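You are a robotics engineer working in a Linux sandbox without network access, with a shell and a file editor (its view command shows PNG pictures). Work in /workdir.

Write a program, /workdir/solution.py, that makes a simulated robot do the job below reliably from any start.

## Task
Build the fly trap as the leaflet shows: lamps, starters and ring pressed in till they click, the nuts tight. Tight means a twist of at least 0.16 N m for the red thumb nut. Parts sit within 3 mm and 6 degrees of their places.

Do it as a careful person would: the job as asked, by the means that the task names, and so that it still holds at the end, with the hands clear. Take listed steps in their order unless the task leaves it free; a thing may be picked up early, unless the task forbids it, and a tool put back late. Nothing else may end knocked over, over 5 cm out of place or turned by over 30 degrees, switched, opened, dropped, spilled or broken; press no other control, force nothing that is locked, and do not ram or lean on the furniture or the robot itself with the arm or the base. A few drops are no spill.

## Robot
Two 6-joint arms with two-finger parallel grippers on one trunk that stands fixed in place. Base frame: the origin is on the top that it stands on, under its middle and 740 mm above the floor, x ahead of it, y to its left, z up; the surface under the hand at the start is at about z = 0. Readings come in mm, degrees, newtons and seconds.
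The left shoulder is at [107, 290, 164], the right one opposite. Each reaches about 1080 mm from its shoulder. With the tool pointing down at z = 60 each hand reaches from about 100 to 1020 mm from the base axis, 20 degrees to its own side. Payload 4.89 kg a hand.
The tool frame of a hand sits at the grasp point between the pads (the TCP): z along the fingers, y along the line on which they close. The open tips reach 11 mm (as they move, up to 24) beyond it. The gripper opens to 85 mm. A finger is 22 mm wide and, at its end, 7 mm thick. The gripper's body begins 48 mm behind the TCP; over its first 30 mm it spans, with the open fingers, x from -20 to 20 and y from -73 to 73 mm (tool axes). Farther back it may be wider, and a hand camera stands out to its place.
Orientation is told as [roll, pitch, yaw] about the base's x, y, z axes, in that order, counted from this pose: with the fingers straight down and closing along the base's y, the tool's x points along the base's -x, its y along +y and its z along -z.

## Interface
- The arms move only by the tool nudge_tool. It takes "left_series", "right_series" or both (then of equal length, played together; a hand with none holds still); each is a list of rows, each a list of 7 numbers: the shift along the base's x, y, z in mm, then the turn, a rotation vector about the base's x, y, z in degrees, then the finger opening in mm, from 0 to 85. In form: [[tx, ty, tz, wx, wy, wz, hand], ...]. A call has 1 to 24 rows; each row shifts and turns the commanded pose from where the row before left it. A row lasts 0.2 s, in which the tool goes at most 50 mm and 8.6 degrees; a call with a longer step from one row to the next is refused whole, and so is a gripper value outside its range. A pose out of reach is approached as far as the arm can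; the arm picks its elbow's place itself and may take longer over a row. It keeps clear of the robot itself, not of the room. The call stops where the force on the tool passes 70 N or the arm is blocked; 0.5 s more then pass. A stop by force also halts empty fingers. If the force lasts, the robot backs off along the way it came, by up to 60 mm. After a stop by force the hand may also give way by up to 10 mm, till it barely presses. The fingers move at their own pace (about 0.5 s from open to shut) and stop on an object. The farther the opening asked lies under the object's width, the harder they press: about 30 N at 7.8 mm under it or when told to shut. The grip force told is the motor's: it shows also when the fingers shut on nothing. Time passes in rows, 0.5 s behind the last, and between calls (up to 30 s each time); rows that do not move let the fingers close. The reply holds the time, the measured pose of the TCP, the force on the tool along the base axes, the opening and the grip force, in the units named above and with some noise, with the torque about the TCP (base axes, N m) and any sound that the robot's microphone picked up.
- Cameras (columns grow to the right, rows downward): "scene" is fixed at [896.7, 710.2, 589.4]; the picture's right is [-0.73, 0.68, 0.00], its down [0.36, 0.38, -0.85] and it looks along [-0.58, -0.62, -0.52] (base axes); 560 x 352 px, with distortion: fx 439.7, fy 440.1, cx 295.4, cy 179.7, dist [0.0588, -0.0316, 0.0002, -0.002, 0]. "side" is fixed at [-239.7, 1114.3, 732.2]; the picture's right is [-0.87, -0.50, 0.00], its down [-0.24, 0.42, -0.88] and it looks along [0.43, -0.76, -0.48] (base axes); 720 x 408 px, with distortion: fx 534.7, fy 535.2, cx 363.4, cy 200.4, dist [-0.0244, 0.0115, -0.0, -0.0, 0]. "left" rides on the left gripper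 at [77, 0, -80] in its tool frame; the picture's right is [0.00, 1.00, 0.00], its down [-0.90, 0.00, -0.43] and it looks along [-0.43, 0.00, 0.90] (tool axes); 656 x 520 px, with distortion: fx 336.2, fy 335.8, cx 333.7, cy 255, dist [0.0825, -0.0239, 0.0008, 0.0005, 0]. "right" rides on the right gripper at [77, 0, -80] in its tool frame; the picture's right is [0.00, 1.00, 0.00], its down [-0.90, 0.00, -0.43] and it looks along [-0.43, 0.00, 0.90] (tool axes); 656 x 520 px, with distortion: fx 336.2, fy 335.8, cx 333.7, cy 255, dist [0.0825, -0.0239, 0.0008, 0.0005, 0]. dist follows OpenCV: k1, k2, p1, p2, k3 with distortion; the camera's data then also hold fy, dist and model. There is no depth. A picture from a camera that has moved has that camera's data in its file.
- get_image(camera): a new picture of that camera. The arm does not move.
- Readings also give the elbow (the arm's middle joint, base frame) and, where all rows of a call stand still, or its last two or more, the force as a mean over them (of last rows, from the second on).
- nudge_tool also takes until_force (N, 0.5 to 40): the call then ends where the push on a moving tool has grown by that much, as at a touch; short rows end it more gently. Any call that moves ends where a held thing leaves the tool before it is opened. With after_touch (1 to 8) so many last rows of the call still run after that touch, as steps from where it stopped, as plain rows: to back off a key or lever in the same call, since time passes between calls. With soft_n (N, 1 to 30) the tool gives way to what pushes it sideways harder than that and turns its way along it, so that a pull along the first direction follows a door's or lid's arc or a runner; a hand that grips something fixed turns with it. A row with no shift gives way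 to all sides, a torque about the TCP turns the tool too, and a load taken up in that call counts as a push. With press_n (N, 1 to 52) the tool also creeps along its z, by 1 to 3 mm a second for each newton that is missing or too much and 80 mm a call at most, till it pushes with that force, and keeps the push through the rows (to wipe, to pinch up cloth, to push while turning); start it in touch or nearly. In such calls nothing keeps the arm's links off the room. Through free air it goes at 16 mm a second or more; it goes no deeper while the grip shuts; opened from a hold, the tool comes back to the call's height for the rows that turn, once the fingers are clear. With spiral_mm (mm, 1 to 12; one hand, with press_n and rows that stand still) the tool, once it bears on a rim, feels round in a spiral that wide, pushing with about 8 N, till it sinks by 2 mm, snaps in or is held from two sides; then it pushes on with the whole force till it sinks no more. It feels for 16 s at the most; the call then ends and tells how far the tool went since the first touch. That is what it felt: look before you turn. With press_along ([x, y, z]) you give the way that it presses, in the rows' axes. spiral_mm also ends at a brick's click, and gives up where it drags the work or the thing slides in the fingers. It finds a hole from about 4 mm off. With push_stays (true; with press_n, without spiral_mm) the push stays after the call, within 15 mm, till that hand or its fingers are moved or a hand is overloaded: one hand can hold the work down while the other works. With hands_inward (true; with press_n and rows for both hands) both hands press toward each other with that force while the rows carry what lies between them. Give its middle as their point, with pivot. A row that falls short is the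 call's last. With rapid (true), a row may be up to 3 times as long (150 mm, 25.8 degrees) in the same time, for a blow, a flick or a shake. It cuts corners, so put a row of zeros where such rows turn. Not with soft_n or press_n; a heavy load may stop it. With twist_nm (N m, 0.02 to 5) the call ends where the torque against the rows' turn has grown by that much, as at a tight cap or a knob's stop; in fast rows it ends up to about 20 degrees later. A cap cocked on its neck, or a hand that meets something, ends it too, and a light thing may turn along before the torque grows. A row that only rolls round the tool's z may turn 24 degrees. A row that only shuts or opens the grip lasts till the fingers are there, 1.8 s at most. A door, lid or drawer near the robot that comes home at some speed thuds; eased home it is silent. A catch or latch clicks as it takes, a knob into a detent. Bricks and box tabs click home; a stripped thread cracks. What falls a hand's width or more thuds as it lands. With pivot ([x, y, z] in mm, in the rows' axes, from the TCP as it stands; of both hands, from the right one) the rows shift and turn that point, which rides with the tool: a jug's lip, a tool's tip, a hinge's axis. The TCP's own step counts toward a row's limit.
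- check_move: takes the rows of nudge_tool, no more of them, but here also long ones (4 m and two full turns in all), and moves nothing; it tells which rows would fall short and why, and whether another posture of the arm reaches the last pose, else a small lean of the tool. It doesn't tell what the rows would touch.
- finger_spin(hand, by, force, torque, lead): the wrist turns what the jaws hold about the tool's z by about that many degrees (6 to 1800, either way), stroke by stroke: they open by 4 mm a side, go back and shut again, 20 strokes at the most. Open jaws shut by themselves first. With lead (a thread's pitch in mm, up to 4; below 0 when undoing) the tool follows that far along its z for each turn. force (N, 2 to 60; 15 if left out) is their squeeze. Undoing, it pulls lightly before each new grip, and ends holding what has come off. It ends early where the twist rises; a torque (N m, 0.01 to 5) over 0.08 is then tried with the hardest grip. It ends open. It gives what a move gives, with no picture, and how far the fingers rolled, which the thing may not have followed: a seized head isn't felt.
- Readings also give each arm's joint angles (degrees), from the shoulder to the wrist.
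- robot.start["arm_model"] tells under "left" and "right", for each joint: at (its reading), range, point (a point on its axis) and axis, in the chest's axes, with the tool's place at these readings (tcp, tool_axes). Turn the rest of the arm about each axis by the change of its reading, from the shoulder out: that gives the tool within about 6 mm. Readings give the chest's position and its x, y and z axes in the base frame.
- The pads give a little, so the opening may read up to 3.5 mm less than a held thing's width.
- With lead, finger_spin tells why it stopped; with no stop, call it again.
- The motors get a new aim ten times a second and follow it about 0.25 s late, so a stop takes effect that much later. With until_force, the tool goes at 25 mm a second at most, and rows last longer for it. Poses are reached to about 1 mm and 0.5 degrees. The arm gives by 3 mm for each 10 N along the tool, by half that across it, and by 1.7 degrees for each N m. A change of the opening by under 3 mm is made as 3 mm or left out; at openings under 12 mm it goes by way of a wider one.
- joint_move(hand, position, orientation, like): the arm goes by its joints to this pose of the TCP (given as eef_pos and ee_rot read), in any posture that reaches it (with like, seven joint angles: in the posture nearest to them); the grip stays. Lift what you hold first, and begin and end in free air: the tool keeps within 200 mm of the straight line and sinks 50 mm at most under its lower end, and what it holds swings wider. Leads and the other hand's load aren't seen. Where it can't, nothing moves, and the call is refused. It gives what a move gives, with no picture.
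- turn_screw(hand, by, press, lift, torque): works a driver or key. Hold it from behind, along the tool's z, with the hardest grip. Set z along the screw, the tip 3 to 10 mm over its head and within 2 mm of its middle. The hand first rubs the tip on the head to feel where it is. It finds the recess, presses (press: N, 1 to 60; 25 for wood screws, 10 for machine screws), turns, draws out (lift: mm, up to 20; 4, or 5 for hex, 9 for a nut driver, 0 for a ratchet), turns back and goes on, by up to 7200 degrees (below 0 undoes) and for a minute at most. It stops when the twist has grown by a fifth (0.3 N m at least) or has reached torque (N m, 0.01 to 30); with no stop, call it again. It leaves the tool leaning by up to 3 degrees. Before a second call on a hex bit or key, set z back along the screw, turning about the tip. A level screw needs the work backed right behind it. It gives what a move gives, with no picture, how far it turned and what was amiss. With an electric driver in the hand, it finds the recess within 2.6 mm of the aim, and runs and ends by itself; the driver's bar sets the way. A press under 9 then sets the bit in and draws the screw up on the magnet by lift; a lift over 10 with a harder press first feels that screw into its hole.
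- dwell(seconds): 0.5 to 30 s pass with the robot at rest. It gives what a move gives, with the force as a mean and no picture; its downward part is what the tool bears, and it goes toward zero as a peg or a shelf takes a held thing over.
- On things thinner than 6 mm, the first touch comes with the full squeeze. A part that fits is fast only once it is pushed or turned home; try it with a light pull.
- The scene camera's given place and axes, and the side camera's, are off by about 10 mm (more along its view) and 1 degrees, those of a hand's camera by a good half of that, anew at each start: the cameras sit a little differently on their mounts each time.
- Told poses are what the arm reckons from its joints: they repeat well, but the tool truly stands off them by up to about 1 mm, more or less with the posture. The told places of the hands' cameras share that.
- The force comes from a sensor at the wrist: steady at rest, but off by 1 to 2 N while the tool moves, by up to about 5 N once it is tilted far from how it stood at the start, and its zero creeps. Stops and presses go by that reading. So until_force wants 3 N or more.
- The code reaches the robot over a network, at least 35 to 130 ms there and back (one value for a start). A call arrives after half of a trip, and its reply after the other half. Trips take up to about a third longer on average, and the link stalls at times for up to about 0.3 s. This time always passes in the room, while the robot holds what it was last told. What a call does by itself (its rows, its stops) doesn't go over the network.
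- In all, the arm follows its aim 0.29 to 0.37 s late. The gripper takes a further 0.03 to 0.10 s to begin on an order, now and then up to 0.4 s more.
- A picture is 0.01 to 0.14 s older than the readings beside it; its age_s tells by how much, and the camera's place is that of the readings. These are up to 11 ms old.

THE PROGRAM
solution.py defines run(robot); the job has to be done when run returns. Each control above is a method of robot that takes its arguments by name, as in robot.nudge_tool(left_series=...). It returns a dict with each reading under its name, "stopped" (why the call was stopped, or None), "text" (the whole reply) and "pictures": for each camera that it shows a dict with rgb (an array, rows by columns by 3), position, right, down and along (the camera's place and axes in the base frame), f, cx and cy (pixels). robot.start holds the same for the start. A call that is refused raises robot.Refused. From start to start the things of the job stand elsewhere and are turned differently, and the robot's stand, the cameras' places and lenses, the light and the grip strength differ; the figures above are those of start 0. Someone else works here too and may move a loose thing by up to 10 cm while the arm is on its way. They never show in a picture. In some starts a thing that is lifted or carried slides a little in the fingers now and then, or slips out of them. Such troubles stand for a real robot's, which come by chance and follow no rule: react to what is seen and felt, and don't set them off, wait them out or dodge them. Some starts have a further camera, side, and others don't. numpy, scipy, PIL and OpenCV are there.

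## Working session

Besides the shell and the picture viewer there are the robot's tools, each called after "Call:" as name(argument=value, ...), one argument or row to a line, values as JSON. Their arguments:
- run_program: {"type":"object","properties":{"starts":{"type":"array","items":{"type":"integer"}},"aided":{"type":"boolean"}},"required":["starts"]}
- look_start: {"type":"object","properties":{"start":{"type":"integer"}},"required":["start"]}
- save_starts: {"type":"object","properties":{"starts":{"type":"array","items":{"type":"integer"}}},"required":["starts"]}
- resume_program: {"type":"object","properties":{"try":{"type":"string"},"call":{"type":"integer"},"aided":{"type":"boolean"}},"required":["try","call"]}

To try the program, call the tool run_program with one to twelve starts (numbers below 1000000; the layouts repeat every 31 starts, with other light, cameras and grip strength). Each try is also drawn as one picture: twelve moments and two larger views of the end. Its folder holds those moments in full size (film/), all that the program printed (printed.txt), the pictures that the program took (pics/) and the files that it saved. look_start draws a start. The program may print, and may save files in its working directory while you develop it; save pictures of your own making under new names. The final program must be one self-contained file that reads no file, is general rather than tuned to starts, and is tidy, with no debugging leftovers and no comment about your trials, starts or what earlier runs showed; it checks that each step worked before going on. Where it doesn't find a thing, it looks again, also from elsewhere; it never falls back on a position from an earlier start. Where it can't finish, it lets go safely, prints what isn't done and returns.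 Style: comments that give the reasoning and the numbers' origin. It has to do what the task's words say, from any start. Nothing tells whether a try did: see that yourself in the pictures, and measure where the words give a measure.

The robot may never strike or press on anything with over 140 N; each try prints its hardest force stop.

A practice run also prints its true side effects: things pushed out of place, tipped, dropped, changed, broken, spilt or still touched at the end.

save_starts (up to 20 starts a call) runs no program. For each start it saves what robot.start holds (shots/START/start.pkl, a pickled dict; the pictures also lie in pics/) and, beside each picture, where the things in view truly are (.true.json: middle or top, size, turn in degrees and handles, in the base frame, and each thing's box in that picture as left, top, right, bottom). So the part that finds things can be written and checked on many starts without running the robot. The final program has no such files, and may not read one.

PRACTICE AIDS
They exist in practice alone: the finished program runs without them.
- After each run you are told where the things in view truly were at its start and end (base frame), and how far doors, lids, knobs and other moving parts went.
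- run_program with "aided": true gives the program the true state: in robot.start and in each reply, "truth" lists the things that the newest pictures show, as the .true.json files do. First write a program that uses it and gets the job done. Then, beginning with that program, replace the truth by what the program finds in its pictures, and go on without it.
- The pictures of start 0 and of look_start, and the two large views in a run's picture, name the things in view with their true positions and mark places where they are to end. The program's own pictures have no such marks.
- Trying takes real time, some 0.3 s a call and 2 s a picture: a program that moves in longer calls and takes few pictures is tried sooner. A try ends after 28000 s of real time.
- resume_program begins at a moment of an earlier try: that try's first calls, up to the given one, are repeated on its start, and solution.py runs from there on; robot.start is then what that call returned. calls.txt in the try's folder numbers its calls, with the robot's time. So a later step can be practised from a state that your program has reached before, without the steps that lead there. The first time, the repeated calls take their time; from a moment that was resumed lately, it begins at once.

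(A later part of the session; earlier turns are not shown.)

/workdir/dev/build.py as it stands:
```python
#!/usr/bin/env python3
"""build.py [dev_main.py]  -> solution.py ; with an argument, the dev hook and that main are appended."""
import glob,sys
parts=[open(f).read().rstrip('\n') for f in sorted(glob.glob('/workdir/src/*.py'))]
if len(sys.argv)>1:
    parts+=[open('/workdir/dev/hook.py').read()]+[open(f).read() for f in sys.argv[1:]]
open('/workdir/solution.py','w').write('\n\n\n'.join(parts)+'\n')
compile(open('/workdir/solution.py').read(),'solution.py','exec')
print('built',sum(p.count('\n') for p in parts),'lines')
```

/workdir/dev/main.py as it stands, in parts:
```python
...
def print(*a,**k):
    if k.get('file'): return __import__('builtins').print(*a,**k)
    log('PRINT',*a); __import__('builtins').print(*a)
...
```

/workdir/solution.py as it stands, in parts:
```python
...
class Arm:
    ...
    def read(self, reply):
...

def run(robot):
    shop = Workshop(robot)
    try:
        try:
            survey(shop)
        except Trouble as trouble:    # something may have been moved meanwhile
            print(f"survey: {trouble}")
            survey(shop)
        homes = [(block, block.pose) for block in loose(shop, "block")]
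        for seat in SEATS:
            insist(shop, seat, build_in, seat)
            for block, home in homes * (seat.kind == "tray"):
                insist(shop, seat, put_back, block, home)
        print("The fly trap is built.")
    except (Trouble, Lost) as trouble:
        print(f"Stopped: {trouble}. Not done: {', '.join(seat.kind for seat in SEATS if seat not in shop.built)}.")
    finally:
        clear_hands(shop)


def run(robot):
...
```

Call:
run_program(
  starts=[137,144],
)

```text
start 137: the program ran to its end; ended at 455 s after 242 calls; force stops 0; side effects: none; picture: runs/052_start137/film.png
truly, at the start (base frame, mm): wide grille middle [423.0, 259.0, 59.0], turned -85.0 degrees; narrow grille middle [346.0, 314.0, 59.0], turned -85.0 degrees; wide grille middle [459.0, 262.0, 59.0], turned -85.0 degrees; narrow grille middle [356.0, 192.0, 59.0], turned -85.0 degrees; yellow trap card middle [387.0, 256.0, 59.0], turned -85.0 degrees; grooved post middle [272.0, 394.0, 72.0], turned -90.0 degrees; grooved post middle [272.0, 358.0, 72.0], turned -90.0 degrees; grooved post middle [272.0, 322.0, 72.0], turned -90.0 degrees; grooved post middle [272.0, 286.0, 72.0], turned -90.0 degrees; fly trap roof middle [411.0, -261.0, 12.0], turned -89.0 degrees; orange catch tray middle [52.0, -292.0, 10.0], turned 82.0 degrees; blue lamp middle [171.0, 94.0, 8.0], turned 137.0 degrees; lamp starter middle [519.0, 243.0, 11.0], turned -33.0 degrees; blue lamp middle [169.0, -23.0, 8.0], turned -97.0 degrees; lamp starter middle [18.0, 175.0, 11.0], turned -93.0 degrees; red thumb nut middle [219.0, -98.0, 8.0], turned 13.0 degrees
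truly, at the end (base frame, mm): wide grille middle [423.0, 259.0, 59.0], turned -85.0 degrees; narrow grille middle [346.0, 314.0, 59.0], turned -85.0 degrees; wide grille middle [459.0, 262.0, 59.0], turned -85.0 degrees; narrow grille middle [356.0, 192.0, 59.0], turned -85.0 degrees; yellow trap card middle [387.0, 256.0, 59.0], turned -85.0 degrees; grooved post middle [272.0, 394.0, 72.0], turned -90.0 degrees; grooved post middle [272.0, 358.0, 72.0], turned -90.0 degrees; grooved post middle [272.0, 322.0, 72.0], turned -90.0 degrees; grooved post middle [272.0, 286.0, 72.0], turned -90.0 degrees; fly trap roof middle [411.0, -261.0, 12.0], turned -89.0 degrees; orange catch tray middle [52.0, -292.0, 10.0], turned 82.0 degrees; blue lamp middle [171.0, 94.0, 8.0], turned 137.0 degrees; lamp starter middle [470.0, 30.0, 11.0], turned 130.0 degrees; blue lamp middle [169.0, -23.0, 8.0], turned -97.0 degrees; lamp starter middle [317.0, 65.0, 55.0], turned -91.0 degrees; red thumb nut middle [219.0, -98.0, 8.0], turned 13.0 degrees
  print? None [520. 243.  10.] [-0.85  0.53  0.  ] 11
  print? True [519. 243.  10.] [-0.84  0.54 -0.  ] 20
  print? False [ 17. 174.  10.] [0.05 1.   0.  ] 207
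  print? True [519. 243.  10.] [ 0.84 -0.54  0.  ] 216
  forced the wrong way up
starter: the starter went down without a click, and may be on its head
starter: the starter may have toppled
  print? False [457.  64.  18.] [-0. -0.  1.] 381
starter: the starter lay on its head and has been tipped over
  print? True [ 18. 175.  10.] [-0.04 -1.   -0.  ] 432
built ['starter'] True

start 144: the program ran to its end; ended at 352 s after 223 calls; force stops 0; side effects: none; picture: runs/052_start144/film.png
truly, at the start (base frame, mm): wide grille middle [430.0, 183.0, 59.0], turned -90.0 degrees; narrow grille middle [358.0, 245.0, 59.0], turned -90.0 degrees; wide grille middle [466.0, 183.0, 59.0], turned -90.0 degrees; narrow grille middle [357.0, 123.0, 59.0], turned -90.0 degrees; yellow trap card middle [394.0, 184.0, 59.0], turned -90.0 degrees; grooved post middle [300.0, 325.0, 72.0], turned -93.0 degrees; grooved post middle [298.0, 289.0, 72.0], turned -93.0 degrees; grooved post middle [296.0, 253.0, 72.0], turned -93.0 degrees; grooved post middle [294.0, 217.0, 72.0], turned -93.0 degrees; fly trap roof middle [399.0, -427.0, 12.0], turned -86.0 degrees; orange catch tray middle [180.0, -274.0, 10.0], turned -172.0 degrees; blue lamp middle [515.0, -35.0, 8.0], turned 18.0 degrees; lamp starter middle [555.0, 79.0, 11.0], turned -11.0 degrees; blue lamp middle [581.0, 236.0, 8.0], turned 98.0 degrees; lamp starter middle [146.0, 194.0, 11.0], turned -75.0 degrees; red thumb nut middle [127.0, -59.0, 8.0], turned -49.0 degrees
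truly, at the end (base frame, mm): wide grille middle [430.0, 183.0, 59.0], turned -90.0 degrees; narrow grille middle [358.0, 245.0, 59.0], turned -90.0 degrees; wide grille middle [466.0, 183.0, 59.0], turned -90.0 degrees; narrow grille middle [357.0, 123.0, 59.0], turned -90.0 degrees; yellow trap card middle [394.0, 184.0, 59.0], turned -90.0 degrees; grooved post middle [300.0, 325.0, 72.0], turned -93.0 degrees; grooved post middle [298.0, 289.0, 72.0], turned -93.0 degrees; grooved post middle [296.0, 253.0, 72.0], turned -93.0 degrees; grooved post middle [294.0, 217.0, 72.0], turned -93.0 degrees; fly trap roof middle [399.0, -427.0, 12.0], turned -86.0 degrees; orange catch tray middle [180.0, -274.0, 10.0], turned -172.0 degrees; blue lamp middle [515.0, -35.0, 8.0], turned 18.0 degrees; lamp starter middle [317.0, -34.0, 55.0], turned 89.0 degrees; blue lamp middle [581.0, 236.0, 8.0], turned 98.0 degrees; lamp starter middle [109.0, 99.0, 18.0], turned 3.0 degrees; red thumb nut middle [127.0, -59.0, 8.0], turned -49.0 degrees
  print? False [146. 193.  10.] [-0.26  0.97 -0.  ] 16
  print? None [555.  79.  10.] [-0.98  0.19  0.  ] 25
  print? True [554.  78.  10.] [-0.98  0.19 -0.  ] 36
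  print? True [145. 194.  10.] [ 0.27 -0.96  0.  ] 45
  forced the wrong way up
starter: the starter went down without a click, and may be on its head
starter: the starter may have toppled
  print? False [176.  26.  18.] [-0.  0.  1.] 193
starter: the fingers did not close on the starter
  print? True [554.  78.  10.] [ 0.98 -0.2   0.  ] 225
built ['starter'] True
```

```bash
cd /workdir && python dev/build.py && cmp solution.py tmp/solution_052.py && awk 'length>120' solution.py; diff tmp/solution_049.py solution.py; python - <<'E'
import ast,builtins,re,collections,cv2,numpy as np,runpy
src=open('solution.py').read(); t=ast.parse(src)
defined=set(dir(builtins)); used=collections.Counter()
for n in ast.walk(t):
    if isinstance(n,(ast.FunctionDef,ast.ClassDef)): defined.add(n.name)
    elif isinstance(n,ast.arg): defined.add(n.arg)
    elif isinstance(n,ast.alias): defined.add((n.asname or n.name).split('.')[0])
    elif isinstance(n,ast.ExceptHandler) and n.name: defined.add(n.name)
    elif isinstance(n,ast.Name):
        if isinstance(n.ctx,ast.Load): used[n.id]+=1
        else: defined.add(n.id)
print('undefined',[u for u in used if u not in defined], 'run defs',src.count('def run('), callable(runpy.run_path('solution.py')['run']))
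T=[]
for s in (124,128,52,58,59,60,109,131,134,142):
    im=cv2.imread(f'runs/051_start{s}/film.png')[600:,:640]
    T.append(cv2.putText(im.copy(),str(s),(5,25),0,0.9,(0,255,0),2))
T+=[T[0]*0]*2
cv2.imwrite('tmp/v53.png',np.vstack([np.hstack(T[i:i+3]) for i in range(0,12,3)]))
E
tail -5 solution.py
```

```text
built 2657 lines
2201a2202,2205
>         if seat.kind == "starter" and not fast:
>             arm.hold = copy.copy(arm.hold)
>             arm.hold.for_fitting = False    # so it is set down, and its print looked for anew
>             raise Trouble("the starter went down without a click, and may be on its head")
2471a2476,2490
> def has_print(shot, starter, spots):
>     """Whether these spots on a starter's end bear the white print; None where something hides a part of the end.
>     Red over green is about 0.4 on the bare green, and 0.75 on the print. That takes up a quarter of the face and is
>     centred on it, whereas anything in front comes in from the rim and so lies 3 mm or more off the middle."""
>     colours = shot.colours(shot.project(apply(starter.pose, spots))[None])[0]
>     paleness = colours[:, 0] / np.maximum(colours[:, 1], 0.02)
>     green = np.percentile(paleness, 30)
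>     pale = paleness > green + 0.17
>     if green < 0.6 and pale.mean() < 0.05:
>         return False
>     if green < 0.6 and pale.mean() > 0.12 and norm(spots[pale, :2].mean(0)) < 2:
>         return True
>     return None
> 
> 
2473,2474c2492,2495
<     """A starter's outline is the same either way up; its top end is the one with the white print."""
<     for end, outward in ((36, 1), (0, -1)):
---
>     """A starter's outline is the same either way up, but it only clicks in with the printed end on top."""
>     for asides, (end, outward) in itertools.product(((0, 25, -25), (35,), (-35,)), ((36, 1), (0, -1))):
>         if outward * starter.pose[2, 2] < -0.5:    # it stands on this end
>             continue
2477c2498
<         shot = close_look(shop, apply(starter.pose, spots[::40]), [facing, facing + 25, facing - 25], (50, 40, 30),
---
>         shot = close_look(shop, apply(starter.pose, spots[::40]), facing + np.array(asides), (50, 40, 30),
2479,2485c2500,2504
<         if shot:
<             if not look_again(shop, starter, shot):
<                 raise Gone(starter, "is not where it was")
<             colours = shot.colours(shot.project(apply(starter.pose, spots))[None])[0]
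<             # Red over green is about 0.4 on the bare green, and 0.75 on the print.
<             paleness = colours[:, 0] / np.maximum(colours[:, 1], 0.02)
<             if (np.percentile(paleness, 97) - np.median(paleness) > 0.12) != (end > 0):
---
>         if shot and not look_again(shop, starter, shot):
>             raise Gone(starter, "is not where it was")
>         printed = shot and has_print(shot, starter, spots)
>         if printed is not None:
>             if printed != (end > 0):
undefined [] run defs 1 True
        print("The fly trap is built.")
    except (Trouble, Lost) as trouble:
        print(f"Stopped: {trouble}. Not done: {', '.join(seat.kind for seat in SEATS if seat not in shop.built)}.")
    finally:
        clear_hands(shop)
```

View /workdir/tmp/v53.png

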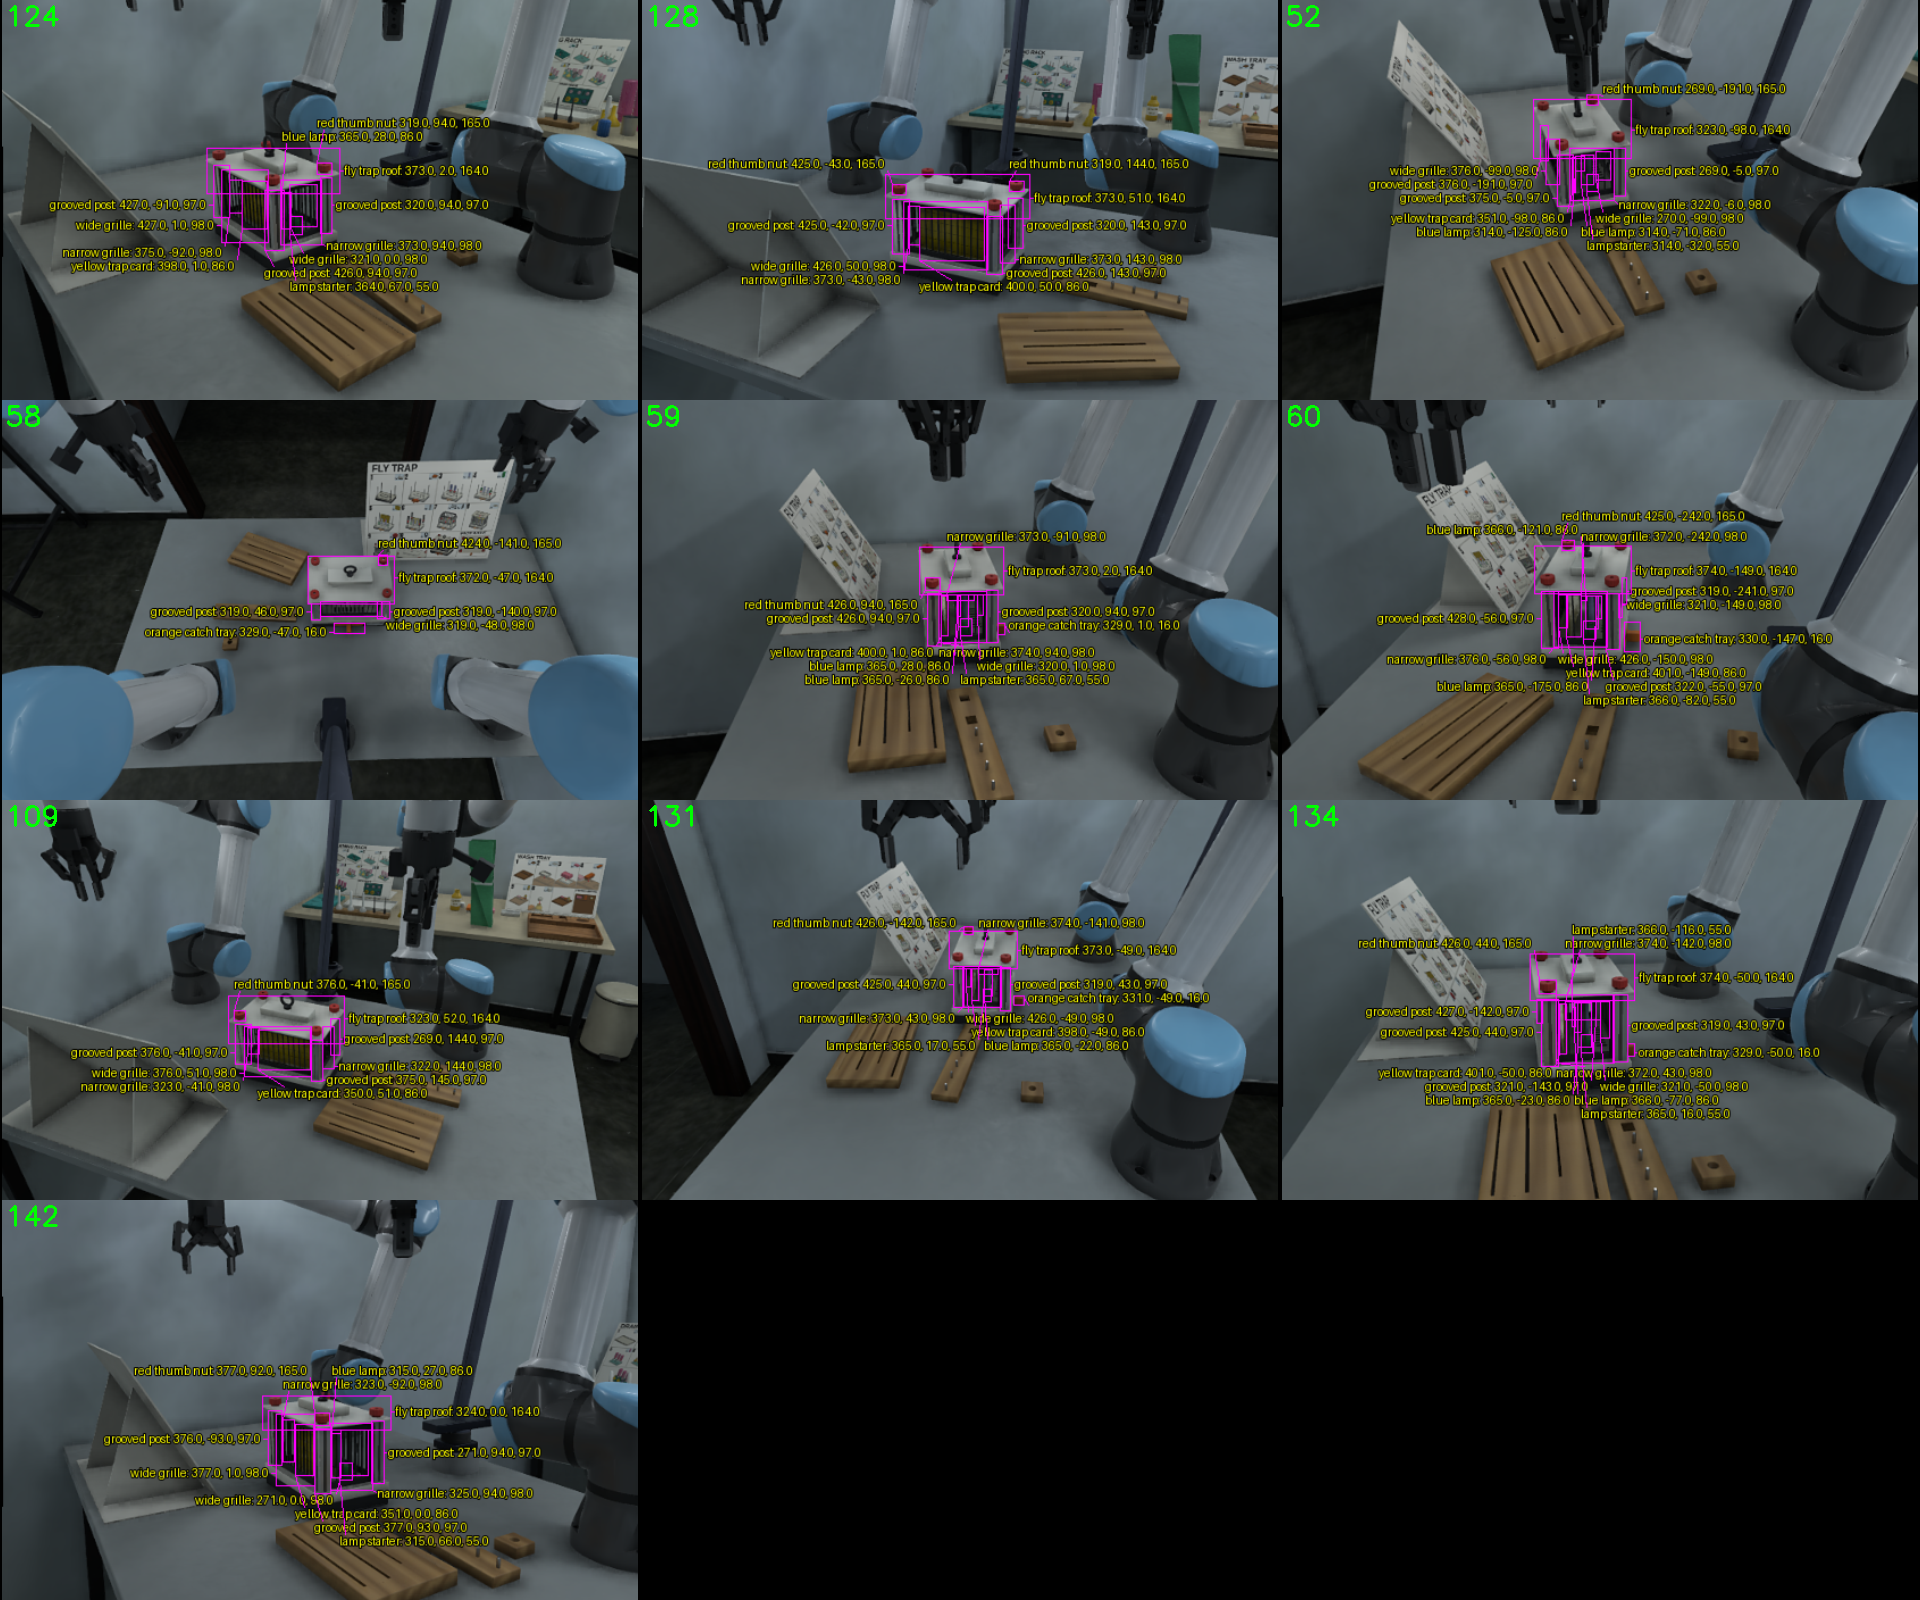

